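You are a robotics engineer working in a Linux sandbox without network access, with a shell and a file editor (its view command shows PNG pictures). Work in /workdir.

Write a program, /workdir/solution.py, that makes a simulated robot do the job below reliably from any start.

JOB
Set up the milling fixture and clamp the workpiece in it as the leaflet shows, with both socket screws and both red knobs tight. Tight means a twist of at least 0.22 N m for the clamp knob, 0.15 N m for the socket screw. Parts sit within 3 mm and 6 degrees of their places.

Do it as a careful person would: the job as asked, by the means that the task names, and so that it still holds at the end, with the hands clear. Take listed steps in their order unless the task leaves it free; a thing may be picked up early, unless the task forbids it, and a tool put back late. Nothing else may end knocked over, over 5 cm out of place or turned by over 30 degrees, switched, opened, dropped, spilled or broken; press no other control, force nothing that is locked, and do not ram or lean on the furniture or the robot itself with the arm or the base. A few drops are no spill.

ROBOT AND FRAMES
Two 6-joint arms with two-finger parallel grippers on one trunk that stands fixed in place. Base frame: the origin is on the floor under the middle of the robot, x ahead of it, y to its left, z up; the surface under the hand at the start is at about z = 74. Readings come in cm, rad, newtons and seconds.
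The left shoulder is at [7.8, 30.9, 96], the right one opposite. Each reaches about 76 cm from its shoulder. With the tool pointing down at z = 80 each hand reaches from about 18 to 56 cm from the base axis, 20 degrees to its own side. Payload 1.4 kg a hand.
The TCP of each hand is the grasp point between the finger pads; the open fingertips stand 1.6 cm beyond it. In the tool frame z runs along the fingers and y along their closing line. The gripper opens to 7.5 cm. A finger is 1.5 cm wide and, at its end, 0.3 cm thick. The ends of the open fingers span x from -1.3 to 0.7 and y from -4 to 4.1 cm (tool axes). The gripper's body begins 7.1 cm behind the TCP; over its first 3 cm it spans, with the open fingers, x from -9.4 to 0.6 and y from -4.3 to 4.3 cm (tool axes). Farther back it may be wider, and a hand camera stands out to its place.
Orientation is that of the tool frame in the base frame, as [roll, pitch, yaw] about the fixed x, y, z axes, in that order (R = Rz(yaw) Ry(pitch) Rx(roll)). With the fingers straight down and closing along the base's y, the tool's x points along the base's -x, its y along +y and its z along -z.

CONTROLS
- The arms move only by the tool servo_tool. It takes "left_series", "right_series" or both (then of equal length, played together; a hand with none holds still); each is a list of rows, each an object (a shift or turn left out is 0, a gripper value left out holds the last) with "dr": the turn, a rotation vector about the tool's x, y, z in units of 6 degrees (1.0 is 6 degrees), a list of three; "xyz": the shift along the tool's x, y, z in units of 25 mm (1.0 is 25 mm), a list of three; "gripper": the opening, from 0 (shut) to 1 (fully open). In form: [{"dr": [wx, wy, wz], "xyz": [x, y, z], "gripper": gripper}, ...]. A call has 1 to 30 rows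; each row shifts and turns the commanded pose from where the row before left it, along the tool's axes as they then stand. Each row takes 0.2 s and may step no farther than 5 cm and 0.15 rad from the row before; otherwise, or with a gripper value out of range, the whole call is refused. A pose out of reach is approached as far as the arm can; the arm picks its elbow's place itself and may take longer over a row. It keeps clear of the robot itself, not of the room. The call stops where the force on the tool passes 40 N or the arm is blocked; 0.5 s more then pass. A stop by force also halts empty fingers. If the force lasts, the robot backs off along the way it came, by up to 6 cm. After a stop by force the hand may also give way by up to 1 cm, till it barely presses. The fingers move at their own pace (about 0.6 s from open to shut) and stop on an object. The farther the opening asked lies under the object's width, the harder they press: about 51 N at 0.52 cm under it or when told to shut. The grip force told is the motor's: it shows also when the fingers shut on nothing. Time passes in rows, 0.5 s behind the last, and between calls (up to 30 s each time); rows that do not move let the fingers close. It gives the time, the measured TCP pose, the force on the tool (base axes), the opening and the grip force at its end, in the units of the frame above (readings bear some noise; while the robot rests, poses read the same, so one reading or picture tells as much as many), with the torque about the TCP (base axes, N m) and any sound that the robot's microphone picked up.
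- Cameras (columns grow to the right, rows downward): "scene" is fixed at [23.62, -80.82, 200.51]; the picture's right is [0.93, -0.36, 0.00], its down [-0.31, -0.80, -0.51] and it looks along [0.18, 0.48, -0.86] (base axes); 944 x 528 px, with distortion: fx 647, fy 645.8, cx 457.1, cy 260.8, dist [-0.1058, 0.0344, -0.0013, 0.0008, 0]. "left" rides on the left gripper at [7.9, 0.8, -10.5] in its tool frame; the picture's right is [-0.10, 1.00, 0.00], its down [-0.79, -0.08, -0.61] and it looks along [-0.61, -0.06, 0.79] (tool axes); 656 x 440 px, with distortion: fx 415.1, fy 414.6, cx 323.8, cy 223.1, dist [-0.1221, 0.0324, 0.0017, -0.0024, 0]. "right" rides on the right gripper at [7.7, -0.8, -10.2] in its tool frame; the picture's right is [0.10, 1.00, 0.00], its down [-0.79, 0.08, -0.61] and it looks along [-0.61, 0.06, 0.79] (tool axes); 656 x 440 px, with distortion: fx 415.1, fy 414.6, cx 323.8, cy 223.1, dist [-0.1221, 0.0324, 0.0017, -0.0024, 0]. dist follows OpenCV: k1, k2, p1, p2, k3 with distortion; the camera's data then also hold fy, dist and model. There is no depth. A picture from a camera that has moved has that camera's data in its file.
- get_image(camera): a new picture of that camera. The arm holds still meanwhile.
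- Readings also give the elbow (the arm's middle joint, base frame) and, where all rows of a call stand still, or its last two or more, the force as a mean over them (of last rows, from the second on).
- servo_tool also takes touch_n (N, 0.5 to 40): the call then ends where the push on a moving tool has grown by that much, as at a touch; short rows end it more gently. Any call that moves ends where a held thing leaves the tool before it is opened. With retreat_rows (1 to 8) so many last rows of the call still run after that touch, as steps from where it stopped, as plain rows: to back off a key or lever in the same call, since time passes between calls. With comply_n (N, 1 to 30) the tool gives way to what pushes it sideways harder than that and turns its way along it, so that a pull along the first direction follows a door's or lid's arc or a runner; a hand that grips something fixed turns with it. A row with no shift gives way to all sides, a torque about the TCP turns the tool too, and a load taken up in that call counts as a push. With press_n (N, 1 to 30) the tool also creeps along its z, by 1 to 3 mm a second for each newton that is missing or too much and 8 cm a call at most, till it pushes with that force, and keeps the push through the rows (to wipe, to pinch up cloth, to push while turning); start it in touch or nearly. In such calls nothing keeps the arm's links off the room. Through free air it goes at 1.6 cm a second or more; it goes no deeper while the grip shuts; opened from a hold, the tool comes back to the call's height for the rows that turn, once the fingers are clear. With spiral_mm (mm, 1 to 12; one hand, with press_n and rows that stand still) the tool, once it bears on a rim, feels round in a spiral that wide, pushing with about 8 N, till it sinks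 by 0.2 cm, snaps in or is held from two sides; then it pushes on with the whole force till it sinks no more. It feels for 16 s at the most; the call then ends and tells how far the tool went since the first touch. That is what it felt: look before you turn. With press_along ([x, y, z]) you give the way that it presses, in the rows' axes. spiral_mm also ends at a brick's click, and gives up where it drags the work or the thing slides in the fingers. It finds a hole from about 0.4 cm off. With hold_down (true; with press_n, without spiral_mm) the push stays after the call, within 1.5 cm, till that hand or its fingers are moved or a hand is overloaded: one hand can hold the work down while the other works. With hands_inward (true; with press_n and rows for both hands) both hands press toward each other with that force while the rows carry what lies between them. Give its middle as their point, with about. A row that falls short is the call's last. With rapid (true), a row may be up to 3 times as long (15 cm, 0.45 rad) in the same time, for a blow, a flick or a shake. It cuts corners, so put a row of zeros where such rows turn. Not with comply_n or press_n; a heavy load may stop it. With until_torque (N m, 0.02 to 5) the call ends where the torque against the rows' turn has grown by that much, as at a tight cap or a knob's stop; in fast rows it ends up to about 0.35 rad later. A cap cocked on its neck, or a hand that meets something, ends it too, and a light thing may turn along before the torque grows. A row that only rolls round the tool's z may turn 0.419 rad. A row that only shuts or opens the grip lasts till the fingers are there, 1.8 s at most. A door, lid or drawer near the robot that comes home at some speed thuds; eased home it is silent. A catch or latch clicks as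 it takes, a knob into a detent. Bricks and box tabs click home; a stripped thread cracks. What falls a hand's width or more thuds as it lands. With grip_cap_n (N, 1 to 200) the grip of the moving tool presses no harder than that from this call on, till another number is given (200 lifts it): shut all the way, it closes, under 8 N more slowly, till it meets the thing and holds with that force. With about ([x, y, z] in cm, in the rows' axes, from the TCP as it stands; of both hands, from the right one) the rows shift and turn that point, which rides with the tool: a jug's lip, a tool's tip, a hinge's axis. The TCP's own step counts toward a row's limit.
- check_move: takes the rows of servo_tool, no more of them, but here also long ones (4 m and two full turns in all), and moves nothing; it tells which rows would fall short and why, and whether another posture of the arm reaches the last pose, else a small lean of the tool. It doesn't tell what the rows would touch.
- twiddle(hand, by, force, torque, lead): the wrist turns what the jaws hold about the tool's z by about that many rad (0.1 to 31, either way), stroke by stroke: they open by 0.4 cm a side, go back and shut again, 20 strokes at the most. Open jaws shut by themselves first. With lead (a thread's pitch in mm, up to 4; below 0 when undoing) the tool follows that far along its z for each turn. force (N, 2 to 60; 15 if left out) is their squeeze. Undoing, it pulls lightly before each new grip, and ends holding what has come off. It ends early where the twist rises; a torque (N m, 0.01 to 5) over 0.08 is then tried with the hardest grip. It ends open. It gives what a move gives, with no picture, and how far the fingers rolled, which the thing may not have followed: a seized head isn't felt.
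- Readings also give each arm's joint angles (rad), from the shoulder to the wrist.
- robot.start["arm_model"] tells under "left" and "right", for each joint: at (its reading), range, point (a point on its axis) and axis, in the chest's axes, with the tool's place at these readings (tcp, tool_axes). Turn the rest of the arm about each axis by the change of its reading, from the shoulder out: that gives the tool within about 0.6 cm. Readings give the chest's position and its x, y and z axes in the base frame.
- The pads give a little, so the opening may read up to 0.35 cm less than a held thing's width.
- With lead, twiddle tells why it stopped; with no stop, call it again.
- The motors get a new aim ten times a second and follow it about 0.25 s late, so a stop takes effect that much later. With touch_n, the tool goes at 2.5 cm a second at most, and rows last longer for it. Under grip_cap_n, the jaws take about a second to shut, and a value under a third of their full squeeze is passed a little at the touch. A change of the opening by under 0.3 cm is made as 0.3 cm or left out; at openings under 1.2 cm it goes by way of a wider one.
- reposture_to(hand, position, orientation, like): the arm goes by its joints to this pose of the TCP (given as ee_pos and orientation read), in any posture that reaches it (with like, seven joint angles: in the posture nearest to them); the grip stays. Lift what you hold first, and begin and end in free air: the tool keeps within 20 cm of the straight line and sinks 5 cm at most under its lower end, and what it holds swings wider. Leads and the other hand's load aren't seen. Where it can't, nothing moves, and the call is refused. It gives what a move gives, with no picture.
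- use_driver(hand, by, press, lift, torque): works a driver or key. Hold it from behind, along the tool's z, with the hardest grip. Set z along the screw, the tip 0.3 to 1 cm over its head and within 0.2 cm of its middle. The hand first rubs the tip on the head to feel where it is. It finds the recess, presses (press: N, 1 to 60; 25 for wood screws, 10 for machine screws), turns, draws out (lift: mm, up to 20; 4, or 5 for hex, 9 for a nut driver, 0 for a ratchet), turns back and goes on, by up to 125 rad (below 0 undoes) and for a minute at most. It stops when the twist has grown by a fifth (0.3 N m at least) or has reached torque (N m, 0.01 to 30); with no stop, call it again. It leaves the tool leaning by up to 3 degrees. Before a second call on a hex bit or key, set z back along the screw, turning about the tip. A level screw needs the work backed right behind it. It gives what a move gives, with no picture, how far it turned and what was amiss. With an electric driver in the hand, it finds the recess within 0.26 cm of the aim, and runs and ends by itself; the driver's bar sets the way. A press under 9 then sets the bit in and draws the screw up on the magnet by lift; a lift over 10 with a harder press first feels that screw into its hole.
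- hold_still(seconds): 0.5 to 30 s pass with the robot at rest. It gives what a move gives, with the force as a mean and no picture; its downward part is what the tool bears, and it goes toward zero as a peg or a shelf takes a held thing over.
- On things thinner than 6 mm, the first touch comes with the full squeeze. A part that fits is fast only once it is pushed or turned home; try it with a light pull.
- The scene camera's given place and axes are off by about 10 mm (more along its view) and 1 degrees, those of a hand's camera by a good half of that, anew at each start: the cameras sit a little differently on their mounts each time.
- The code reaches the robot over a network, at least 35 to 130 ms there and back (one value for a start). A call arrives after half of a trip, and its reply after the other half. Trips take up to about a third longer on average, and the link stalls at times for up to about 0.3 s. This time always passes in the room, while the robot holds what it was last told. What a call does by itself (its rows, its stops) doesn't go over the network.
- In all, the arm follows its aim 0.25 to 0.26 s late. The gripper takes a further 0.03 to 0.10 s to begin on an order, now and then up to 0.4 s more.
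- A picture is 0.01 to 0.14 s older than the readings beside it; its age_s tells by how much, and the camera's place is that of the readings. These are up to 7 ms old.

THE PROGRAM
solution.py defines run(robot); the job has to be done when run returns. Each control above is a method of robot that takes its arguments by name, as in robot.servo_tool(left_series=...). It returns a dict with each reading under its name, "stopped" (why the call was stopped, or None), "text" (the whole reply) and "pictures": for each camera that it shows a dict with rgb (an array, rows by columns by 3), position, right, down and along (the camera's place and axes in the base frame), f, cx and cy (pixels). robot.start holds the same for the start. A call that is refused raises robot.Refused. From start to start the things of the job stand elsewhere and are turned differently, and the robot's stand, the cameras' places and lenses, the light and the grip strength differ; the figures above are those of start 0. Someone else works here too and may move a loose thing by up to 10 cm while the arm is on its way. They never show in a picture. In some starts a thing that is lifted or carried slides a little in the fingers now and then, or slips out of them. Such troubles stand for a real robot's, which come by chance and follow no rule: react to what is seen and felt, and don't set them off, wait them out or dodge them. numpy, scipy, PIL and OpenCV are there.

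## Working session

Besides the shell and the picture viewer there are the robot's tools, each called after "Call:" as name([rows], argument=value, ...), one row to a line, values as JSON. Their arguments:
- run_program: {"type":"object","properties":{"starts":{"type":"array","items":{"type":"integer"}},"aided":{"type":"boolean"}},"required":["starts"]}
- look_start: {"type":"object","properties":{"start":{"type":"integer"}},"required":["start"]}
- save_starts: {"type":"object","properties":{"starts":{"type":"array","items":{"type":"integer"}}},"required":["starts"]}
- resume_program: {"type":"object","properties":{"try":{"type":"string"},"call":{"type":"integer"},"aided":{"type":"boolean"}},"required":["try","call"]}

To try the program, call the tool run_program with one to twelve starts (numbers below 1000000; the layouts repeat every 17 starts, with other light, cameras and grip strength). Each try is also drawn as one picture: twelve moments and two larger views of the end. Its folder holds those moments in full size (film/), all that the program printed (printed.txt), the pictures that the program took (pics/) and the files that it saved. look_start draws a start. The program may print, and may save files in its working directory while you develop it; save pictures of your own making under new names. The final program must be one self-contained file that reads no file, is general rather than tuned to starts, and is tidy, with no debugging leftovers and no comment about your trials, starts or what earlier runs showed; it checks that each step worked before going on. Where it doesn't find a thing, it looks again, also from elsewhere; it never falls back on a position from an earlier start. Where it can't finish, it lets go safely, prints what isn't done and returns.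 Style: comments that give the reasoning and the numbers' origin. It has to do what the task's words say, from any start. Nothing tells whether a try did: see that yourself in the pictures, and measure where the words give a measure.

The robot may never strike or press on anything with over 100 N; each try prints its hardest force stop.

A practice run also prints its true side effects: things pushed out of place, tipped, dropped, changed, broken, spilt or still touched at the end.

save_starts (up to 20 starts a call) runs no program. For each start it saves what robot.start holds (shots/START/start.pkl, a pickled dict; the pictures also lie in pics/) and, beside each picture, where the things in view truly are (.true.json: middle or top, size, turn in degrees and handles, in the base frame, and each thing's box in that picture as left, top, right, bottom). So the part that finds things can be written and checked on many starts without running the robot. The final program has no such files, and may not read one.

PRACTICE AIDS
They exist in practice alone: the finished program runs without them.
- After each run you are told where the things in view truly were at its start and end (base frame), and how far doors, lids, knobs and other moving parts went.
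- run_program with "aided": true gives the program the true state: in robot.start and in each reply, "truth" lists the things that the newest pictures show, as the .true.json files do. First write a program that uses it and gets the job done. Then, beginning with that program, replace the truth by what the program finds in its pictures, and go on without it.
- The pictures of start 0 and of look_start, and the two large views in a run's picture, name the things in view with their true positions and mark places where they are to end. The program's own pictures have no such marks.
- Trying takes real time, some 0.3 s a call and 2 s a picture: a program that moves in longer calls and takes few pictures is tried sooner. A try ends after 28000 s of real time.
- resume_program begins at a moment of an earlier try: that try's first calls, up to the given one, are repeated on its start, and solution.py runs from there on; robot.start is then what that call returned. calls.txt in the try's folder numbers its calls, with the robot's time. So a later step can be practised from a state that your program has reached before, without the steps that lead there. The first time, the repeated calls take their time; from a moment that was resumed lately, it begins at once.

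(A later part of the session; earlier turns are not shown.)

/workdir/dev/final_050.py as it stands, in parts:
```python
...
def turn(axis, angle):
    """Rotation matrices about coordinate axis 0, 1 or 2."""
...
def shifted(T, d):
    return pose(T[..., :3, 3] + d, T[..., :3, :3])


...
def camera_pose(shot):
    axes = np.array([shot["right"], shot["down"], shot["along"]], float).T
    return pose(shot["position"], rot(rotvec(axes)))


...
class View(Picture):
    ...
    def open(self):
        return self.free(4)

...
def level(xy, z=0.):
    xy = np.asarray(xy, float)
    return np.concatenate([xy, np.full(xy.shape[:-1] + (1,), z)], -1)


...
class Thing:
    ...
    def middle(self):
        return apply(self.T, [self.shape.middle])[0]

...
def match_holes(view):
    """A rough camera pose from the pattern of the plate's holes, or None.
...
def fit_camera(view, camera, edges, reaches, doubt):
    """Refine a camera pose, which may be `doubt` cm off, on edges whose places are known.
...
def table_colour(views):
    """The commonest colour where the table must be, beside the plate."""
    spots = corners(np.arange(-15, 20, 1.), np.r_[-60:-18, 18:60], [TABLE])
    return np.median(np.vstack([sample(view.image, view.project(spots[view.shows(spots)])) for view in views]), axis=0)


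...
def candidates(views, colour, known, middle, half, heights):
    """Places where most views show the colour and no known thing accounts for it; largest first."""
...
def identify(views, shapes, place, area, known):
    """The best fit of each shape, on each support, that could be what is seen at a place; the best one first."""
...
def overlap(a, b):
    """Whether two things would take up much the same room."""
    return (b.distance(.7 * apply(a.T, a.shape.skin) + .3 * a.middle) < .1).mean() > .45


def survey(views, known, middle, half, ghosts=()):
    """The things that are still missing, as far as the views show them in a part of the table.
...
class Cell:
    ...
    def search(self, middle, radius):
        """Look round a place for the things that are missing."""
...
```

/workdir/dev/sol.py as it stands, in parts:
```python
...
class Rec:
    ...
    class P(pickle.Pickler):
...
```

```bash
cd /workdir && cat dev/src/90_job*; cat runs/050_start125/pics/1473_right.json
```

```text
# --------------------------------------------------------------------------- the job

class Job(Turner):
    def __init__(self, robot):
        super().__init__(robot)
        self.seats = [seat for step in leaflet_steps() for seat in step]
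        DEV['cell'] = self
        self.done = []                      # the seats whose parts are in and, if threaded, tight

    def loose(self, shape):
        return [thing for thing in self.things if thing.shape is shape and all(seat.part is not thing for seat in self.seats)]

    def astray(self, shape):
        """The loose things of a kind that are on the plate."""
        return [thing for thing in self.loose(shape) if self.plate.distance(thing.middle[None])[0] < thing.middle[2] + .1]

    def look_around(self):
        views = self.get_bearings()
        KEEP('views', (self, views))
        self.things.append(find_leaflet(views))
        self.things += survey(views, self.things, TABLE_MIDDLE, TABLE_HALF)
        self.surveyed = True

    def next_move(self, seat, attempt):
        """A move toward filling a seat, or None. What can hardly be gripped where it lies is slid elsewhere first."""
        # What lies on the plate is in the way there, so it goes first.
        for shape in PARTS:
            if shape is not seat.shape and (move := fetch(self, sources(self, self.astray(shape), np.inf))):
                return move
        for loose in (self.astray(seat.shape)[:1], self.loose(seat.shape)):
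            for worst in (7 + attempt, np.inf) if loose else ():
                if (starts := sources(self, loose, worst)) and (move := plan(self, seat, starts) or fetch(self, starts)):
                    return move
                for thing in loose:
                    steady = thing.shape in FLAT or abs(thing.T[2, 2]) < .9        # what stands would topple
                    if np.isinf(worst) and thing.shape in PEGS and thing.T[2, 2] > .9 and (move := snatch(self, thing)):
                        return move
                    if (steady or np.isinf(worst)) and (move := slide_plan(self, thing)):
                        return move
        return None

    def look_again(self, shape, everywhere):
        """Nothing of a kind is found or within reach: perhaps the pictures have misled."""
        for thing in self.loose(shape):
            self.look_for(thing)
        if everywhere or not self.loose(shape):
            self.search(TABLE_MIDDLE, 70)
        if not self.loose(shape):
            self.ghosts = []

    def carry_out(self, move):
        """Make a move; tells whether that has filled its seat."""
        arm, thing = move.arm, move.thing
        try:
            try:
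                if isinstance(move, Slide):
                    self.shove(move)
                elif self.take(move):
                    if not move.seat:
                        self.lay_down(move)
                    else:
                        self.insert(move, self.seats[0].part if thing.shape is SCREW else None)
                        return self.is_seated(thing)
            except Dropped:
                raise
            except Trouble as trouble:
                LOG('TROUBLE', trouble)
                arm.failures.append((move.end if arm.held else move.start) @ move.grip)
                self.rise(arm, 2)
                if arm.held:
                    self.put_aside(arm)
        except Dropped as trouble:
            LOG('TROUBLE', trouble)
            thing.T, arm.held = arm.part(), None
            self.rise(arm, 3)
            arm.grip(move.width + move.gape)
            if move.seat and norm((thing.T - move.seat.T)[:2, 3]) < 1:      # it may have fallen into its place
                thing.T = nearest_twin(thing.shape, move.seat.at(move.seat.start), thing.T)
                if self.is_seated(thing, felt=False):
                    return True
            self.look_for(thing)
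        return False

    def fill(self, seat):
        looks = 0
        for attempt in range(32):
            if not (move := self.next_move(seat, attempt)):
                if (looks := looks + 1) > 4:
                    raise Trouble(f"the {seat.shape.name} is " + ("out of reach" if self.loose(seat.shape) else "not found"))
                self.look_again(seat.shape, looks > 2)
            elif self.carry_out(move):
                seat.part = move.thing
                if seat.shape in (PIN, BUTTON, POST, WORKPIECE):
                    self.marks.append(move.thing)
            if seat.shape is SCREW and (not move or move.seat) and not self.block_is_usable():
                raise Upset("the setting block doesn't stay in its place")
            if seat.part:
                return
        raise Trouble(f"the {seat.shape.name} couldn't be fitted")

    def block_is_usable(self):
        """Whether each screw that is in goes through the block, and the others could draw it to its place."""
        return self.locate_block(self.seats[0].part) and all(
            norm(block_hole(self.seats[0].part, seat) - seat.T[:2, 3]) < (.7 if seat.part else 2) for seat in self.seats[1:3])

    def mount_block(self):
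        """The block and both screws. The second one's thread is started: it keeps the block from swinging with the first."""
        for _ in range(4):
            try:
                for seat in self.seats[:3]:
                    if not seat.part:
                        checkpoint(self, seat.shape.name)
                        self.fill(seat)
                if not seat.caught:
                    checkpoint(self, 'catch')
                    self.tighten(seat, home=False)
                return
            except Upset as trouble:
                LOG('TROUBLE', trouble)
                for seat in self.seats[:3]:
                    seat.part = None
        raise Trouble("the setting block doesn't stay in its place")

    def tighten(self, seat, home=True):
        """Screw a seat's part in, a little or `home`. One whose thread doesn't catch is set in anew."""
        for attempt in range(4):
            try:
                return self.screw_in(seat, home, attempt)
            except Trouble as trouble:
                LOG('TROUBLE', trouble)
                if attempt == 3:
                    raise
                self.rise(self.working, 3)
            if not seat.caught:
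                seat.part = None
                if seat.shape is SCREW and not self.block_is_usable():
                    raise Upset("the setting block doesn't stay in its place")
                self.fill(seat)

    def work(self):
        """The leaflet's steps, in their order."""
        self.mount_block()
        for seat in self.seats:
            if seat in self.done:
                continue
            if not seat.part:
                checkpoint(self, seat.shape.name)
                self.fill(seat)
            if seat.shape in TIGHT:
                checkpoint(self, 'turn')
                self.tighten(seat)
            self.done.append(seat)

    def stand_clear(self):
        """Put down what a hand still holds, and take the hand away from the work."""
        if arm := self.working:
            with contextlib.suppress(Trouble, self.robot.Refused):
                if arm.held:
                    self.put_aside(arm)
            with contextlib.suppress(Trouble, self.robot.Refused):
                self.park(arm)

    def report(self):
        missing = [("tighten" if seat.part else "fit") + " the " + seat.shape.name for seat in self.seats
                   if seat not in self.done and (not seat.part or seat.shape in TIGHT)]
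        print("Not done: " + ", ".join(missing) if missing else "The fixture is set up and the workpiece is clamped.")


def run(robot):
    job = Job(robot)
    try:
        job.look_around()
        job.work()
    except Exception as trouble:        # whatever it is, the hands have to let go and get clear
        LOG(traceback.format_exc()[-900:])
        print("Giving up:", trouble)
    checkpoint(job, 'end')
    job.stand_clear()
    job.report()
{"position": [51.83, -18.59, 96.43], "right": [-0.9606, 0.1374, -0.2413], "down": [-0.0785, 0.6989, 0.7109], "along": [0.2664, 0.7019, -0.6606], "f": 415.1, "cx": 323.8, "cy": 223.1, "fy": 414.6, "dist": [-0.1221, 0.0324, 0.0017, -0.0024, 0], "model": "radial", "age_s": 0.033}
```

```bash
cd /workdir && cat dev/src/40_shapes*; cat dev/src/50_calib*
```

```text
# --------------------------------------------------------------------------- shapes
# All sizes (cm) were measured on the things themselves. The plate, in its own frame:

POST_HOLES = np.array([[0, 10.8], [0, -10.8]])          # blue rings
PIN_HOLES = np.array([[1.5, 3.8], [-1.5, -3.8]])        # yellow rings
BUTTON_HOLES = np.array([[-1.5, 3.8], [1.5, -3.8]])     # black rings
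BALL_HOLES = np.array([[6.6, -5.8]])                    # white ring
TAPPED_HOLES = np.array([[6.6, 6.4], [6.6, 2.8]])
STUDS = np.array([[0, 7.8], [0, -7.8]])
HOLES = np.vstack([POST_HOLES, PIN_HOLES, BUTTON_HOLES, BALL_HOLES, TAPPED_HOLES])
PLATE_X, PLATE_Y = (-5, 9), (-13, 13)
RING_RADIUS, RING_HEIGHT = .87, .06
STUD_TOP = 6.03

# A finger, in the tool frame, is a plate: straight on the camera's side, slanting on the other.
FINGER = np.array([[1.6, -.7, .3],          # z, its edge away from the camera, thickness
                   [-1, -3.2, .6],
                   [-5.2, -7.5, 2.4],
                   [-7.1, -9.4, 2.5]])
FINGER_EDGE = .7
FINGERTIPS = np.array([[.62, -3.9, 1.48], [.62, 3.9, 1.48]])    # the open fingers' corners


def level(xy, z=0.):
    xy = np.asarray(xy, float)
    return np.concatenate([xy, np.full(xy.shape[:-1] + (1,), z)], -1)


def circle(count):
    angle = np.arange(count) * 2 * np.pi / count
    return np.c_[np.cos(angle), np.sin(angle), 0 * angle]


def corners(x, y, z):
    return np.array(list(itertools.product(x, y, z)), float)


def hand_outline(opening):
    """Convex point clouds that cover what the hand camera sees of the hand."""
    clouds = [corners((-9.4, 1.3), (-6, 6), (-5.9, -9))]
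    for side in (-1, 1):
        rings = [corners((back, FINGER_EDGE), side * (opening / 2 + np.array([0, thick])), [z])
                 for z, back, thick in FINGER]
        clouds += [np.vstack(pair) for pair in zip(rings, rings[1:])]
    return clouds


def lowest_corner(R, opening):
    """The fingertips' lowest corner, from the TCP, for tool axes R (... x 3 x 3)."""
    z, back, thick = FINGER[0]
    ends = corners((back, FINGER_EDGE), np.array([-1, 1]) * (opening / 2 + thick), [z]) @ np.swapaxes(R, -1, -2)
    return np.take_along_axis(ends, ends[..., 2:].argmin(-2, keepdims=True), -2)[..., 0, :]


def hand_balls(opening, shut=None):
    """Balls (x, y, z, radius) that fill the hand, its fingers anywhere from `shut` to `opening`.

    Those far from the fingertips are 0.6 cm too large: small turns move them more.
    """
    balls = []
    inner = opening if shut is None else shut
    for z in (1.45, 1, .5, 0, -.6, -1.3, -2.1, -3, -4, -5.2, -6.4):
        back, thick = (np.interp(-z, -FINGER[:, 0], FINGER[:, k]) for k in (1, 2))
        r = thick / 2
        for x in np.linspace(back + 1.1 * r, FINGER_EDGE - r, int((FINGER_EDGE - back) / (.45 + 1.2 * r)) + 2):
            for y in np.linspace(inner, opening, int((opening - inner) / (1.2 + 2 * r) + .9) + 1) / 2 + r:
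                balls += [[x, y, z, r], [x, -y, z, r]]
        if r > .4:      # the outer corner, which large balls round off
            balls += [[FINGER_EDGE - .3, side * (opening / 2 + thick - .3), z, .4] for side in (-1, 1)]
    balls += [[*p, 2.1] for p in corners(np.linspace(-7.9, -.8, 4), np.linspace(-4, 4, 5), [-8.6])]
    balls += [[-4.4, 0, z, 4.6] for z in (-13, -16.6)]                      # motor and wrist
    balls += [[*(p @ turn(1, rad(37.6)) + [8.6, 0, -11.4]), 1] for p in corners((-.8, .8), (-1.4, 0, 1.4), (-.8, .8))]   # camera
    balls += [[x, 0, -12.5, 2] for x in (1.5, 4, 6.5)]                      # its stalk
    return np.array(balls)


class Piece:
    """A convex piece of a thing, with its faces' planes and points along its edges."""

    def __init__(self, colour, points, turned=False):
        self.colour, self.points, self.turned = colour, np.asarray(points, float), turned
        low, high = self.points.min(0), self.points.max(0)
        self.middle, self.half = (low + high) / 2, (high - low) / 2
        hull = ConvexHull(self.points)
        self.planes = np.unique(hull.equations.round(6), axis=0)
        # Each row of `edges`: a point, the edge's direction and length there, its two faces' normals.
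        edges = []
        for face, corner in np.argwhere(hull.neighbors > np.arange(len(hull.neighbors))[:, None]):
            normals = hull.equations[[face, hull.neighbors[face, corner]], :3]
            if normals[0] @ normals[1] < .9999:
                a, b = self.points[np.delete(hull.simplices[face], corner)]
                count = min(int(norm(b - a) / .2) + 1, 40)
                edges += [np.r_[a + (b - a) * (k + .5) / count, (b - a) / count, normals.ravel()] for k in range(count)]
        self.edges = np.array(edges)

    def distance(self, X):
        """Distance of points from the box or cylinder round the piece; below 0 inside."""
        if self.colour == "paper":
            return (X @ self.planes[:, :3].T + self.planes[:, 3]).max(-1)
        d = abs(X - self.middle)
        if self.turned:
            d = np.stack([np.hypot(d[..., 0], d[..., 1]), d[..., 2]], -1) - self.half[::2]
        else:
            d = d - self.half
        return norm(np.maximum(d, 0)) + np.minimum(d.max(-1), 0)

    def hides(self, eye, X):
        """Whether the piece lies between the eye and each point."""
        height = self.planes[:, :3] @ eye + self.planes[:, 3] + .02
        slope = (X - eye) @ self.planes[:, :3].T
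        with np.errstate(divide="ignore", invalid="ignore"):
            crossing = -height / slope
        enters = np.where(slope < 0, crossing, 0).max(1, initial=0)
        return enters < np.where(slope >= 0, crossing, 1).min(1, initial=1)


def turned(colour, *profile, at=(0, 0)):
    """A piece from its (radius, height) pairs."""
    return Piece(colour, np.vstack([r * circle(24) + [*at, z] for r, z in profile]), True)


def block(colour, x, y, z):
    return Piece(colour, corners(x, y, z))


def box(colour, length, width, height):
    return block(colour, (-length / 2, length / 2), (-width / 2, width / 2), (0, height))


class Shape:
    """A kind of thing, the right way up, with the origin in the middle of its underside.

    `holes` are (x, y, radius), right through. `folds` is how many turned copies look the
    same; 0 for a round thing. `rests` are the (roll, pitch) in degrees at which it can lie.
    A `bevel` draws the edges that a picture shows inward.
    """

    def __init__(self, name, pieces, holes=(), folds=1, rests=(), colour=None, grams=0, bevel=0.):
        self.name, self.pieces, self.holes, self.folds, self.grams = name, pieces, holes, folds, grams
        self.rests = [turn(1, rad(pitch)) @ turn(0, rad(roll)) for roll, pitch in ((0, 0), *rests)]
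        self.colour = colour or pieces[-1].colour
        self.points = np.vstack([piece.points for piece in pieces])
        self.middle = (self.points.min(0) + self.points.max(0)) / 2
        self.radius = norm(self.points - self.middle).max()
        self.height = self.points[:, 2].max()
        ring = circle(20)
        rims = [np.c_[[x, y, z] + r * ring, np.cross(EZ, ring) * r * np.pi / 10, np.tile(np.r_[up, up], (20, 1))]
                for x, y, r in holes for z, up in ((self.height, EZ), (0, -EZ))]
        # Bare steel mirrors the table and hardly shows: beside a coloured piece its edges count half.
        faint = lambda piece: np.repeat([1, .5 if piece.colour == "steel" != self.colour else 1, 1, 1], 3)
        edges = np.vstack([piece.edges * faint(piece) for piece in pieces])
        edges[:, :3] -= bevel * (edges[:, 6:9] + edges[:, 9:])
        self.edges = np.vstack([edges, *rims])
        # Some points all over its outside, for the clearance when it is carried.
        self.skin = self.edges[np.unique(np.round(self.edges[:, :3] / .7), axis=0, return_index=True)[1], :3]

    def resting(self, R, place):
        """The pose with the axes R whose middle is over `place` and whose lowest point is at its height."""
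        T = pose(place - R @ self.middle, R)
        return shifted(T, EZ * (place[2] - apply(T, self.points)[:, 2].min()))

    def attitudes(self, step=10, rests=None):
        """The different ways it can lie, every so many degrees."""
        for rest in rests or self.rests:
            span = 360 if abs(rest[2, 2]) < .99 else 360 / self.folds if self.folds else 1
            yield from turn(2, rad(np.arange(0, span, step))) @ rest

    def outline(self, eye):
        """The edges that show from a point: outlines, creases over 35 degrees and holes' rims."""
        X, first, second = self.edges[:, :3], self.edges[:, 6:9], self.edges[:, 9:]
        a, b = ((eye - X) * first).sum(1) > 0, ((eye - X) * second).sum(1) > 0
        bend = (first * second).sum(1)
        edges = self.edges[(a != b) | (a & ((bend < .82) | (bend > .9999)))]
        for piece in self.pieces if len(self.pieces) > 1 else ():
            edges = edges[~piece.hides(eye, edges[:, :3])]
        return edges


class Thing:
    def __init__(self, shape, T):
        self.shape, self.T = shape, T

    @property
    def middle(self):
        return apply(self.T, [self.shape.middle])[0]

    def distance(self, X):
        X = apply(inv(self.T), X)
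        return np.min([piece.distance(X) for piece in self.shape.pieces], axis=0)

    def hides(self, eye, X):
        eye, X = apply(inv(self.T), [eye])[0], apply(inv(self.T), X)
        return np.any([piece.hides(eye, X) for piece in self.shape.pieces], axis=0)


def peg(name, colour, top, *more):
    """The pins, buttons, posts and the ball all have the same shank and the same collar."""
    return Shape(name, [turned("steel", (.42, 0), (.5, .08), (.5, 1.2)), turned(colour, (.8, 1.2), (.8, top)), *more],
                 folds=0, rests=[(0, 90)] + [(0, 180)] * (not more), colour=colour)


BUTTON = peg("rest button", "black", 2.4)
POST = peg("heel post", "blue", 4.2)
PIN = peg("shoulder pin", "yellow", 2.4, turned("yellow", (.49, 2.4), (.49, 3.3), (.42, 3.6), (.27, 3.9)))
BALL = peg("tooling ball", "steel", 2.4, turned("steel", (.3, 2.4), (.3, 3.1)),
           turned("steel", *[(.6 * np.sin(a), 3.6 - .6 * np.cos(a)) for a in np.linspace(.4, 2.95, 7)]))
SCREW = Shape("socket screw", [turned("black", (.27, 0), (.39, .12), (.39, 2.2)), turned("black", (.65, 2.2), (.65, 3))],
              folds=0, rests=[(0, 81), (0, 180)])
WASHER = Shape("washer", [turned("yellow", (1.1, 0), (1.1, .8))], [(0, 0, .47)], folds=0)
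LOBES = circle(48) * (1.65 + .15 * np.cos(np.arange(48) * np.pi / 4))[:, None]
KNOB = Shape("clamp knob", [turned("steel", (.9, 0), (.9, 1.1)),
                            Piece("red", np.vstack([size * LOBES + z * EZ for size, z in
                                                    ((.92, 1.1), (1, 1.23), (1, 2.2), (.9, 2.4))]), True)],
             folds=6, rests=[(0, 180), (90, 0)])
# A convex piece spans the hollows between the lobes; no edge is to be seen there.
KNOB.edges = KNOB.edges[(np.cos(6 * np.arctan2(*KNOB.edges[:, 1::-1].T)) > -.1) | (norm(KNOB.edges[:, :2]) < 1)]
BLOCK = Shape("setting block", [box("yellow", 6, 2.4, 1.6)], [(-1.8, 0, .5), (1.8, 0, .5)],
              folds=2, rests=[(90, 0)], bevel=.015)
WORKPIECE = Shape("workpiece", [box("steel", 11.2, 5.6, 1.8)], [(0, 0, 1.5), (3.8, -1.5, .55), (-3.8, 1.5, .55)],
                  folds=2, bevel=.03, grams=280)        # the only part whose weight matters
STRAP = Shape("strap clamp", [Piece("black", np.vstack([corners((-4.1, 3.5), (-1.2, 1.2), (0, .6)),     # nose at +x
                                                        corners((-4.1, 2.3), (-1.2, 1.2), [1.2])]))],
              [(0, 0, .53)], bevel=.01)
FLAT = (WASHER, BLOCK, WORKPIECE, STRAP)
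PEGS = (BUTTON, POST, PIN, BALL)
PARTS = (*FLAT, *PEGS, SCREW, KNOB)

# Things that are only in the way.
PLUG_BLOCK = Shape("plug block", [box("wood", 18, 8.8, 2)], folds=2)
KEY_BLOCK = Shape("key block", [box("wood", 17, 5, 3)], folds=2)
KEY = Shape("hex key", [turned("steel", (.35, 0), (.35, 8.2)), block("yellow", (-3.6, 3.6), (-.9, .9), (8.2, 10))], folds=2)
LEAFLET = Shape("leaflet", [Piece("paper", np.vstack([corners((0, 20), (-21.5, 21.5), [0]),     # from its foot
                                                      corners((12, 14), (-21.5, 21.5), [27])]))])
PLATE = Shape("plate", [block("plate", PLATE_X, PLATE_Y, (TABLE, 0)),
                        block("plate", PLATE_X, (-15, 15), (TABLE, TABLE + .6))])
RING = Shape("ring", [turned("white", (RING_RADIUS, 0), (RING_RADIUS, RING_HEIGHT))])
STUD = Shape("stud", [turned("steel", (.39, 0), (.39, STUD_TOP - .18), (.29, STUD_TOP))])
TRUNK = Shape("trunk", [block("black", (-15, 18.5), (-44, 44), (0, 91)),    # in the base frame
                        block("black", (-15, 6), (-7, 7), (0, 170))])
HAND = Shape("hand", [block("black", (-9.4, 1), (-6, 6), (-21, 1.6)), block("black", (0, 10), (-2, 2), (-14, -10))])
# Until it has been looked at, all up to 14 cm over the table or over 62 cm ahead counts as taken.
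UNSEEN = Shape("unseen", [block("black", (18, 120), (-120, 120), (0, 88)),
                          block("black", (62, 120), (-120, 120), (0, 170))])


# --------------------------------------------------------------------------- calibration

def plate_edges():
    """Rows of a point on the rings' or the top's outline, its tangent and its colour step."""
    ring = circle(24)
    steps = [[.6, .2, -.8]] * 2 + [[-.6, -.3, .75]] * 2 + [[.58] * 3] * 2 + [[-.58] * 3]
    edges = [np.c_[level(hole, RING_HEIGHT) + RING_RADIUS * ring, np.cross(EZ, ring), np.tile(step, (24, 1))]
             for hole, step in zip(HOLES, steps)]
    top = corners(PLATE_X, PLATE_Y, [0])[[0, 2, 3, 1, 0]]
    for a, b in zip(top, top[1:]):
        edges.append(np.c_[a + np.linspace(.03, .97, 30)[:, None] * (b - a),
                           np.tile(np.r_[unit(b - a), 0, 0, 0], (30, 1))])
    return np.vstack(edges)


PLATE_EDGES = plate_edges()


def dark_spots(view):
    value = cv2.GaussianBlur(view.rgb.max(2), (0, 0), .8).astype(np.float32) + 6
    around = cv2.morphologyEx(value, cv2.MORPH_CLOSE, np.ones((35, 35), np.uint8))
    _, _, stats, middles = cv2.connectedComponentsWithStats(((value < .55 * around) & view.free(10)).view(np.uint8))
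    area = stats[:, 4]
    return middles[(area > 12) & (area < 1200) & (area > .45 * stats[:, 2] * stats[:, 3])]


def match_holes(view):
    """A rough camera pose from the pattern of the plate's holes, or None.

    The arm's readings may be 6 degrees off, so the pattern is allowed to be shifted freely,
    turned somewhat and scaled by a quarter.
    """
    spots = dark_spots(view)
    if len(spots) < 5:
        return None
    seen, holes = view.on_level(spots, 0)[:, :2] @ [1, 1j], HOLES @ [1, 1j]
    best = 0, None
    for a, b in itertools.combinations(holes, 2):
        factor = (seen[None] - seen[:, None]) / (b - a)
        first, second = np.nonzero((abs(abs(factor) - 1.02) < .22) & (abs(np.angle(factor)) < .5))
        if abs(b - a) > 6 and len(first):
            guess = seen[first, None] + factor[first, second, None] * (holes - a)
            apart = abs(guess[..., None] - seen)
            score = np.exp(-(apart.min(2) / .6) ** 2).sum(1)
            best = max(best, (score.max(), apart[score.argmax()]), key=lambda x: x[0])
    if best[0] < 3.8:
        return None
    near, which = best[1].min(1) < 1, best[1].argmin(1)
    camera = shifted(view.camera, level([(s := (holes - seen[which])[near].mean()).real, s.imag]))
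    for reach in (10, 5):
        if near.sum() < 5:
            return None
        miss = lambda v: np.r_[(view.pixels(apply(inv(nudged(camera, v)), level(HOLES[near])))
                                - spots[which[near]]).ravel(), v[:3] * .2, v[3:] * 5]
        camera = nudged(camera, least_squares(miss, np.zeros(6), loss="soft_l1").x)
        apart = norm(view.pixels(apply(inv(camera), level(HOLES)))[:, None] - spots)
        near, which = apart.min(1) < reach, apart.argmin(1)
    return camera


def fit_camera(view, camera, edges, reaches, doubt):
    """Refine a camera pose, which may be `doubt` cm off, on edges whose places are known.

    Gives the pose, its information matrix, and the number and the share of edges that agree.
    """
    shown = sample(view.free(10), view.pixels(apply(inv(camera), edges[:, :3])), cv2.INTER_NEAREST) > 0
    X, tangent, contrast = np.hsplit(edges[shown], 3)
    if len(X) < 20:
        return camera, np.zeros((6, 6)), 0, 0
    start, prior = camera, np.diag([1., 1, 1, 400, 400, 400]) / doubt ** 2
    for reach in reaches:
        at = view.pixels(apply(inv(camera), X))
        normals = unit(view.pixels(apply(inv(camera), X + .01 * tangent)) - at)[:, ::-1] * [-1, 1]
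        offset, height = find_edges(view.image, at, normals, contrast, reach)
        weight = (height > 4) / (1 + (offset * 4 / reach) ** 2)
        J = -edge_rows(view, camera, X, normals, camera[:3, 3])
        information = J.T * weight @ J
        camera = nudged(camera, np.linalg.solve(information + prior,
                                                J.T @ (weight * offset) + prior @ gap(start, camera)))
    good = ((abs(offset) < .6) & (height > 4)).sum()
    return camera, information, good, good / len(X)


def fingertip_pixels(views):
    """The open fingers' corners in the picture; they are what is dark in nearly all views."""
    grey = np.percentile([view.image.mean(2) for view in views], 75, axis=0)
    tips = []
    for u, v in np.round(views[0].pixels(apply(inv(views[0].arm.eye), FINGERTIPS))).astype(int):
        left, top = u - 65, v - 70
        window = grey[top:top + 150, left:left + 130]
        middle = (np.median(window[:15]) + np.percentile(window[-30:], 20)) / 2
        _, labels, stats, _ = cv2.connectedComponentsWithStats((window < middle).view(np.uint8))
        finger = 1 + stats[1:, 4].argmax()
        row = top + stats[finger, 1]
        column = left + int(round(np.nonzero(labels[row - top + 1] == finger)[0].mean()))
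        light = np.median(grey[row - 8:row - 3, column - 8:column + 9])
        dark = np.percentile(grey[row + 4:row + 10, column - 2:column + 3], 30)
        cover = np.clip((light - grey[row - 4:row + 8, column - 10:column + 11]) / (light - dark), 0, 1)
        rows = np.arange(row - 4, row + 8)
        edge = np.interp(.5, np.maximum.accumulate(cover[:, 9:12].mean(1)), rows)
        mass = np.clip(cover - .2, 1e-6, .6)
        tips.append([column + np.interp(edge + 3, rows, mass @ np.arange(-10, 11) / mass.sum(1)), edge])
    return views[0].rays(tips)[:, :2]


class Calibration:
    """Works out the robot's true geometry from pictures of the plate and of the fingertips.

    For each arm: the joints' zeros, their flex under weight, and the camera's seat. For
    both: where the robot stands. The priors are the sizes of error that the task states.
    """

    ARM_PRIOR = np.r_[[.035] * 6, 1e-5, .015, .015, .03, .03, 1e-5, [.6] * 3, [.012] * 3]
    STAND_PRIOR = np.array([100, 100, 1, .006, .01, .3])
    NOISE = np.diag([.025] * 3 + [.0008] * 3) ** 2      # what the model leaves unexplained

    def __init__(self, arms):
        self.arms = arms
        self.nominal = [(arm.stand, arm.eye) for arm in arms]
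        self.sights = {arm.side: [] for arm in arms}
        self.tips = {}
        self.values = np.zeros(6 + 18 * len(arms))

    def add(self, view, camera, information):
        spread = np.linalg.inv(information + 1e-3 * np.eye(6)) * .5 + self.NOISE
        self.sights[view.arm.side].append((view.links, camera, np.linalg.cholesky(np.linalg.inv(spread)).T))

    def misses(self, values):
        misses = [values]
        for arm, (stand, eye), own in zip(self.arms, self.nominal, values[6:].reshape(-1, 18) * self.ARM_PRIOR):
            arm.stand = nudged(stand, values[:6] * self.STAND_PRIOR)
            arm.zero, arm.flex, arm.eye = own[:6], own[6:12], nudged(eye, own[12:])
            if self.sights[arm.side]:
                links, cameras, weights = map(np.array, zip(*self.sights[arm.side]))
                miss = (weights @ gap(arm.tool(arm.true(links)) @ arm.eye, cameras)[..., None])[..., 0]
                misses.append((miss / (1 + (norm(miss)[:, None] / 8) ** 2) ** .35).ravel())
            if arm.side in self.tips:
                X = apply(inv(arm.eye), FINGERTIPS)
                misses.append((X[:, :2] / X[:, 2:] - self.tips[arm.side]).ravel() / .0015)
        return np.concatenate(misses)

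    def solve(self):
        self.values = least_squares(self.misses, self.values, x_scale="jac", max_nfev=40).x
        self.misses(self.values)
```

```bash
cd /workdir && sed -n 1,200p dev/src/20_arm* | grep -n -E "def |eye|stand|TABLE" | head -60; grep -n "^TABLE" dev/src/*; grep -n -A32 "def look_for" dev/src/*; grep -n -A30 "def leaflet_steps" dev/src/*; cat dev/build.sh
```

```text
4:TABLE = -2.                 # the plate's top lies 2 cm over the table
25:    def __init__(self, robot, side):
31:        self.stand = pose([0, 0, TABLE - 74])
35:        self.given_eye = self.eye = inv(self.chain.tool(self.reading)) @ camera_pose(start["pictures"][side])
45:    def note(self, reply):
53:    def links(self):
57:    def true(self, links):
61:    def q(self):
65:    def goal(self):
70:    def goal(self, q):
73:    def tool(self, q=None):
74:        return shifted(self.stand @ self.chain.tool(self.q if q is None else q), self.shift)
76:    def angles(self, T):
77:        return self.chain.angles(inv(self.stand) @ shifted(T, -self.shift))
79:    def part(self):
82:    def slack(self, q):
85:    def command(self, q, way):
96:    def send(self, aims, pace=4.5, opening=None, **options):
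126:    def check_hold(self, gone=False):
131:    def resync(self):
143:    def follow(self, path, **options):
154:    def line(self, T, step=1.):
161:    def step(self, change, rows=1, learn=True):
180:    def slide(self, T, **options):
185:    def speeds(self, point, q=None):
187:        return self.chain.jacobian(self.q if q is None else q, apply(inv(self.stand), [point])[0])
189:    def poise(self, T, point, height, within=.05, yaw=.03):
dev/src/20_arm.py:4:TABLE = -2.                 # the plate's top lies 2 cm over the table
dev/src/60_find.py:3:TABLE_MIDDLE, TABLE_HALF = np.array([8., 0]), np.array([27.5, 65])      # the part of it that the arms reach
dev/src/80_hands.py:394:    def look_for(self, thing):
dev/src/80_hands.py-395-        """Forget a thing that isn't where it was, and search as far as it may have been moved or have rolled."""
dev/src/80_hands.py-396-        self.things.remove(thing)
dev/src/80_hands.py-397-        known = len(self.things)
dev/src/80_hands.py-398-        self.search(thing.middle, 12)
dev/src/80_hands.py-399-        return self.things[known:]
dev/src/80_hands.py-400-
dev/src/80_hands.py-401-
dev/src/72_grips.py:119:def leaflet_steps():
dev/src/72_grips.py-120-    """The places, in the leaflet's order.
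dev/src/72_grips.py-121-
dev/src/72_grips.py-122-    The collars stand 1.2 cm high and carry the workpiece (1.8 cm), on which the straps
dev/src/72_grips.py-123-    (1.2 cm) and then the washers (0.8 cm) lie.
dev/src/72_grips.py-124-    """
dev/src/72_grips.py-125-    pegs = lambda shape, holes: [Seat(shape, hole, -1.2, 0) for hole in holes]
dev/src/72_grips.py-126-    return [[Seat(BLOCK, TAPPED_HOLES.mean(0), 0, 0, yaw=90)],
dev/src/72_grips.py-127-            [Seat(SCREW, hole, -.6, 1.6, start=-.1, release=.3) for hole in TAPPED_HOLES],
dev/src/72_grips.py-128-            pegs(PIN, PIN_HOLES) + pegs(BUTTON, BUTTON_HOLES),
dev/src/72_grips.py-129-            pegs(BALL, BALL_HOLES) + pegs(POST, POST_HOLES),
dev/src/72_grips.py-130-            [Seat(WORKPIECE, (0, 0), 1.2, 2.7, yaw=90)],
dev/src/72_grips.py-131-            [Seat(STRAP, stud, 3, STUD_TOP, yaw=-90 * np.sign(stud[1])) for stud in STUDS],
dev/src/72_grips.py-132-            [Seat(WASHER, stud, 4.2, STUD_TOP, release=4.7) for stud in STUDS],
dev/src/72_grips.py-133-            [Seat(KNOB, stud, 5, STUD_TOP, start=5.72) for stud in STUDS]]
dev/src/72_grips.py-134-
dev/src/72_grips.py-135-
#!/bin/bash
cd /workdir; cat dev/src/*.py "$@" > solution.py; cat dev/src/*.py dev/rec.py > dev/sol.py; python3 -m py_compile solution.py
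```

```bash
cd /workdir && python3 - <<'E'
import cv2,numpy as np
ims=[]
for n in ['1216_right','1224_right','1234_right','1282_left','1326_left','1473_right']:
    im=cv2.imread(f'runs/050_start125/pics/{n}.png'); cv2.putText(im,n,(4,16),0,.5,(0,255,255),2); ims.append(im)
cv2.imwrite('v/a.png',np.vstack([np.hstack(ims[:3]),np.hstack(ims[3:])]))
E
```

```text
(no output)
```

View /workdir/v/a.png

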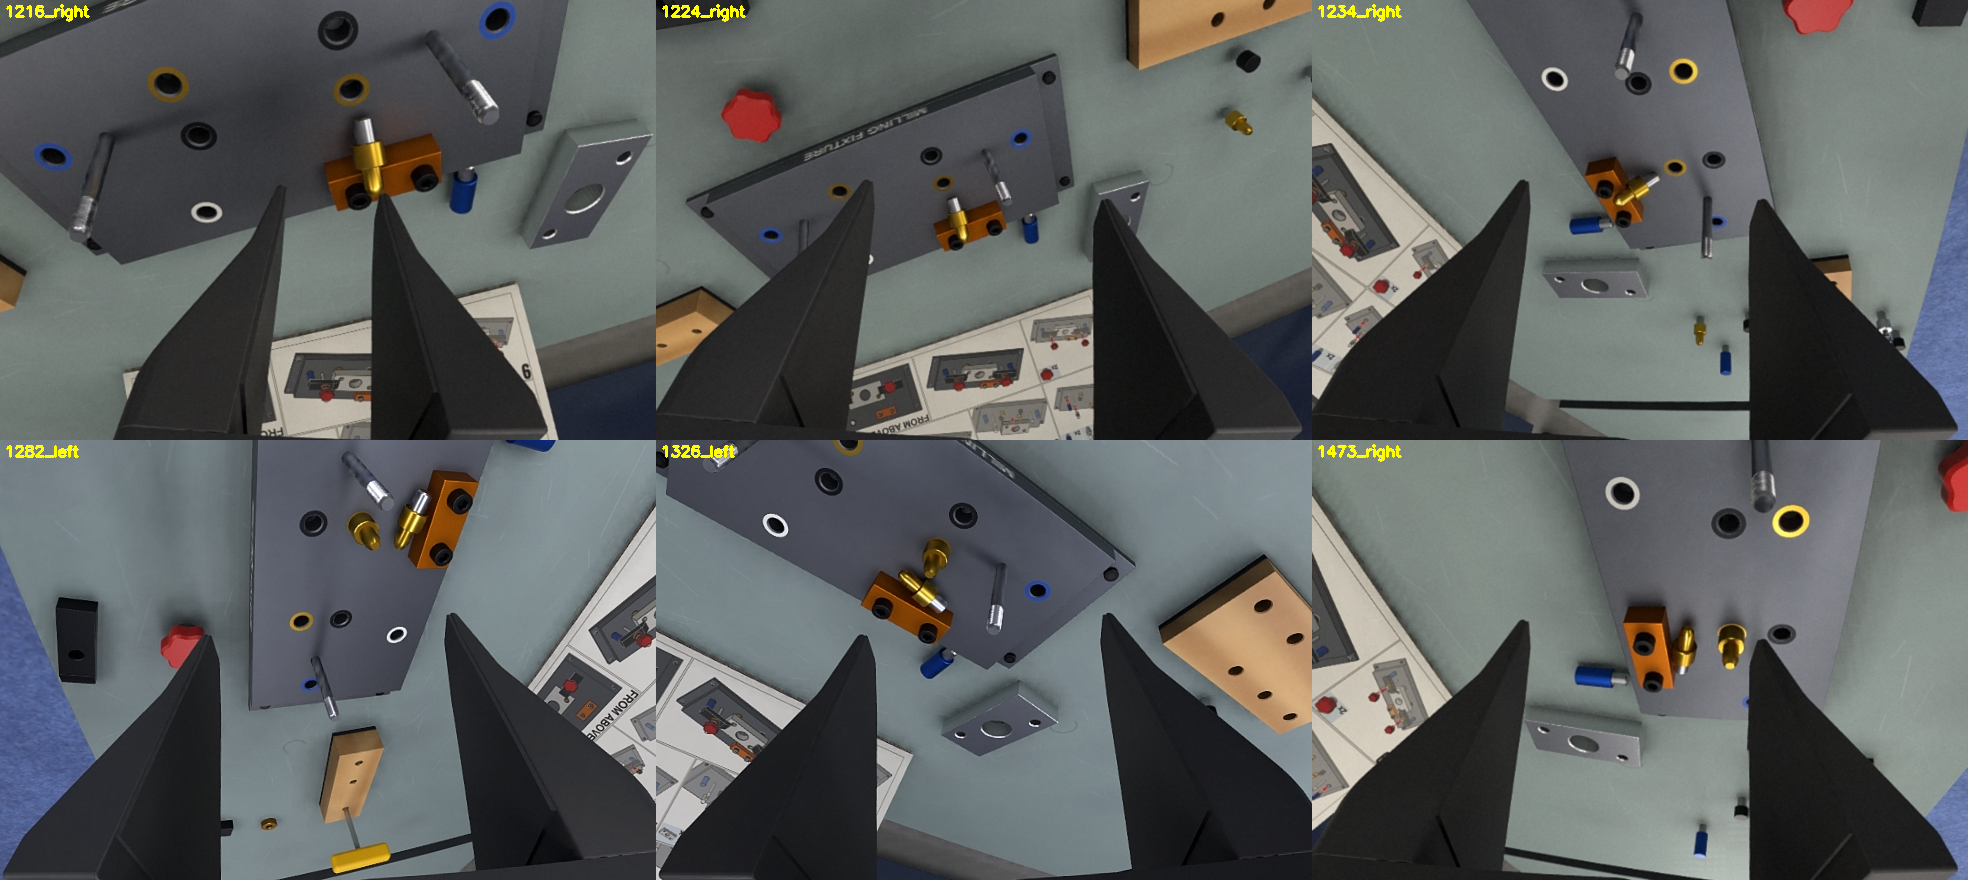

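```bash
cd /workdir && cat > dev/t70.py <<'E'
"""offline replay of survey on a stripped run's pictures; cameras from the plate"""
import sys,glob,json,re,types,cv2,numpy as np,importlib.util,pickle
spec=importlib.util.spec_from_file_location('S',sys.argv[1]); S=importlib.util.module_from_spec(spec); spec.loader.exec_module(S)
from types import SimpleNamespace as NS
run='runs/050_start125'; O=np.array([51.7,-5,76.])
def eye(p,r,d,a): return S.camera_pose(dict(position=p,right=r,down=d,along=a))
E={'left':eye([7.9,.8,-10.5],[-.1,1,0],[-.79,-.08,-.61],[-.61,-.06,.79]),'right':eye([7.7,-.8,-10.2],[.1,1,0],[-.79,.08,-.61],[-.61,.06,.79])}
class V(S.View):
    camera=None
def load(a,b):
    out=[]
    for n,f in sorted((int(re.search(r'(\d+)_',f.split('/')[-1]).group(1)),f) for f in glob.glob(run+'/pics/*.json')):
        if a<=n<=b:
            j=json.load(open(f)); j['rgb']=cv2.imread(f[:-5]+'.png')[...,::-1]; side=f.split('_')[-1][:-5]
            v=V(arms[side],j); v.camera=S.shifted(S.camera_pose(j),-O); v.n=n
            c=S.match_holes(v); v.ok=False
            if c is not None:
                c,_,good,share=S.fit_camera(v,c,S.PLATE_EDGES,(6,6,5,4,3,3,2,2,2),1.8)
                if good>50 and share>.4: v.raw=v.camera; v.camera=c; v.ok=True
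            out.append(v)
    return out
arms={s:NS(side=s,links=lambda:None,opening=7.5,shift=np.zeros(3),eye=E[s]) for s in E}
views=load(1224,1808)
for s in E: arms[s].table=S.table_colour([v for v in views if v.arm is arms[s]])
good=[v for v in views if v.ok]
print([v.n for v in good])
T=S.Thing; P=S.pose
known=[T(S.PLATE,P()),*[T(S.STUD,P(S.level(p))) for p in S.STUDS],T(S.BLOCK,P([6.6,4.5,0],S.turn(2,np.pi/2))),*[T(S.SCREW,P([*h,-.6])) for h in S.TAPPED_HOLES]]
pin=T(S.PIN,P([1.5,3.8,-1.2]))
for a,b,k in ((1224,1234,known),(1285,1476,known+[pin]),(1481,1630,known+[pin]),(1636,1808,known+[pin])):
    vs=[v for v in good if a<=v.n<=b]
    hs=(S.TABLE+.6,S.TABLE+1.9,S.TABLE+3)
    c=S.candidates(vs,'yellow',k,np.array([3.,3]),np.array([10.,10]),hs)
    print(a,b,len(vs),[(round(x,2),p.round(1)) for x,p in c])
    for area,place in c:
        print('   ',[(round(float(s),2),t.middle.round(1),round(t.T[2,2],1),any(S.overlap(t,o) for o in k)) for s,t in S.identify(vs,[S.PIN],place,area,k)])
    print('  survey',[(t.shape.name,t.middle.round(1),round(t.T[2,2],1)) for t in S.survey(vs,k,np.array([3.,3]),np.array([10.,10]))])
E
time python3 dev/t70.py dev/final_050.py
```

```text
[1227, 1230, 1234, 1282, 1285, 1291, 1326, 1386, 1392, 1395, 1415, 1435, 1438, 1441, 1447, 1451, 1470, 1473, 1476, 1509, 1515, 1533, 1543, 1553, 1556, 1559, 1566, 1572, 1592, 1599, 1624, 1627, 1630, 1675, 1726, 1729, 1732, 1738]
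1224 1234 3 [(np.float64(1.06), array([4.1, 4.1, 1. ])), (np.float64(0.62), array([ 5.3,  6.1, -1.4]))]
    [(0.34, array([5.8, 3.4, 0.8]), np.float64(0.0), True), (0.23, array([ 5.8,  5.1, -0.6]), np.float64(0.0), True), (0.15, array([ 5.8,  3.2, -0.1]), np.float64(1.0), True)]
    [(0.33, array([6.4, 5.6, 0.8]), np.float64(0.0), True), (0.33, array([ 6.4,  4.5, -0.6]), np.float64(0.0), True), (0.29, array([4.8, 5.5, 2.4]), np.float64(0.0), False), (0.26, array([ 4.8,  4.8, -0.1]), np.float64(1.0), True)]
  survey [('heel post', array([13.1,  9.8, -1.2]), np.float64(0.0))]
1285 1476 15 [(np.float64(3.81), array([4.3, 4.1, 1. ]))]
    [(0.41, array([4.6, 4.7, 0.8]), np.float64(0.0), False), (0.34, array([ 5.6,  5.2, -0.6]), np.float64(0.0), True), (0.33, array([ 4.3,  4.1, -0.1]), np.float64(1.0), True)]
  survey [('heel post', array([12.2, 10.2, -1.2]), np.float64(0.0)), ('shoulder pin', array([4.6, 4.7, 0.8]), np.float64(0.0))]
1481 1630 14 [(np.float64(3.94), array([4.2, 4. , 1. ]))]
    [(0.37, array([ 5.7,  5.4, -0.6]), np.float64(0.0), True), (0.36, array([4.5, 4.5, 0.8]), np.float64(0.0), False), (0.23, array([ 2.7,  5. , -1.2]), np.float64(0.0), True)]
  survey [('heel post', array([13.2,  9.9, -1.2]), np.float64(0.0))]
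1636 1808 5 [(np.float64(3.25), array([4.2, 4. , 1. ])), (np.float64(2.69), array([ 5.2,  2.1, -1.4]))]
    [(0.34, array([ 4.7,  2.6, -0.6]), np.float64(0.0), True), (0.33, array([4.2, 4.4, 0.8]), np.float64(0.0), False), (0.28, array([ 4.3,  3.5, -0.1]), np.float64(1.0), True)]
    [(0.34, array([6.2, 2.8, 0.8]), np.float64(0.0), True), (0.32, array([ 6.1,  2.2, -0.1]), np.float64(1.0), True), (0.32, array([ 6.7,  0.9, -0.6]), np.float64(0.0), True), (0.24, array([6. , 3.7, 2.4]), np.float64(0.0), False)]
  survey [('heel post', array([13.2,  9.9, -1.2]), np.float64(0.0))]
real	0m40.245s
user	0m55.761s
sys	0m1.183s
```

```bash
cd /workdir && python3 dev/t64.py 050 119:46.7:-5 120:46.7:5 121:41.7:-15 122:51.7:-10 123:41.7:-10 && cp v/a.png v/b.png && python3 dev/t64.py 050 124:41.7:-5 126:46.7:-10 127:46.7:-15 128:51.7:0
```

```text
(no output)
```

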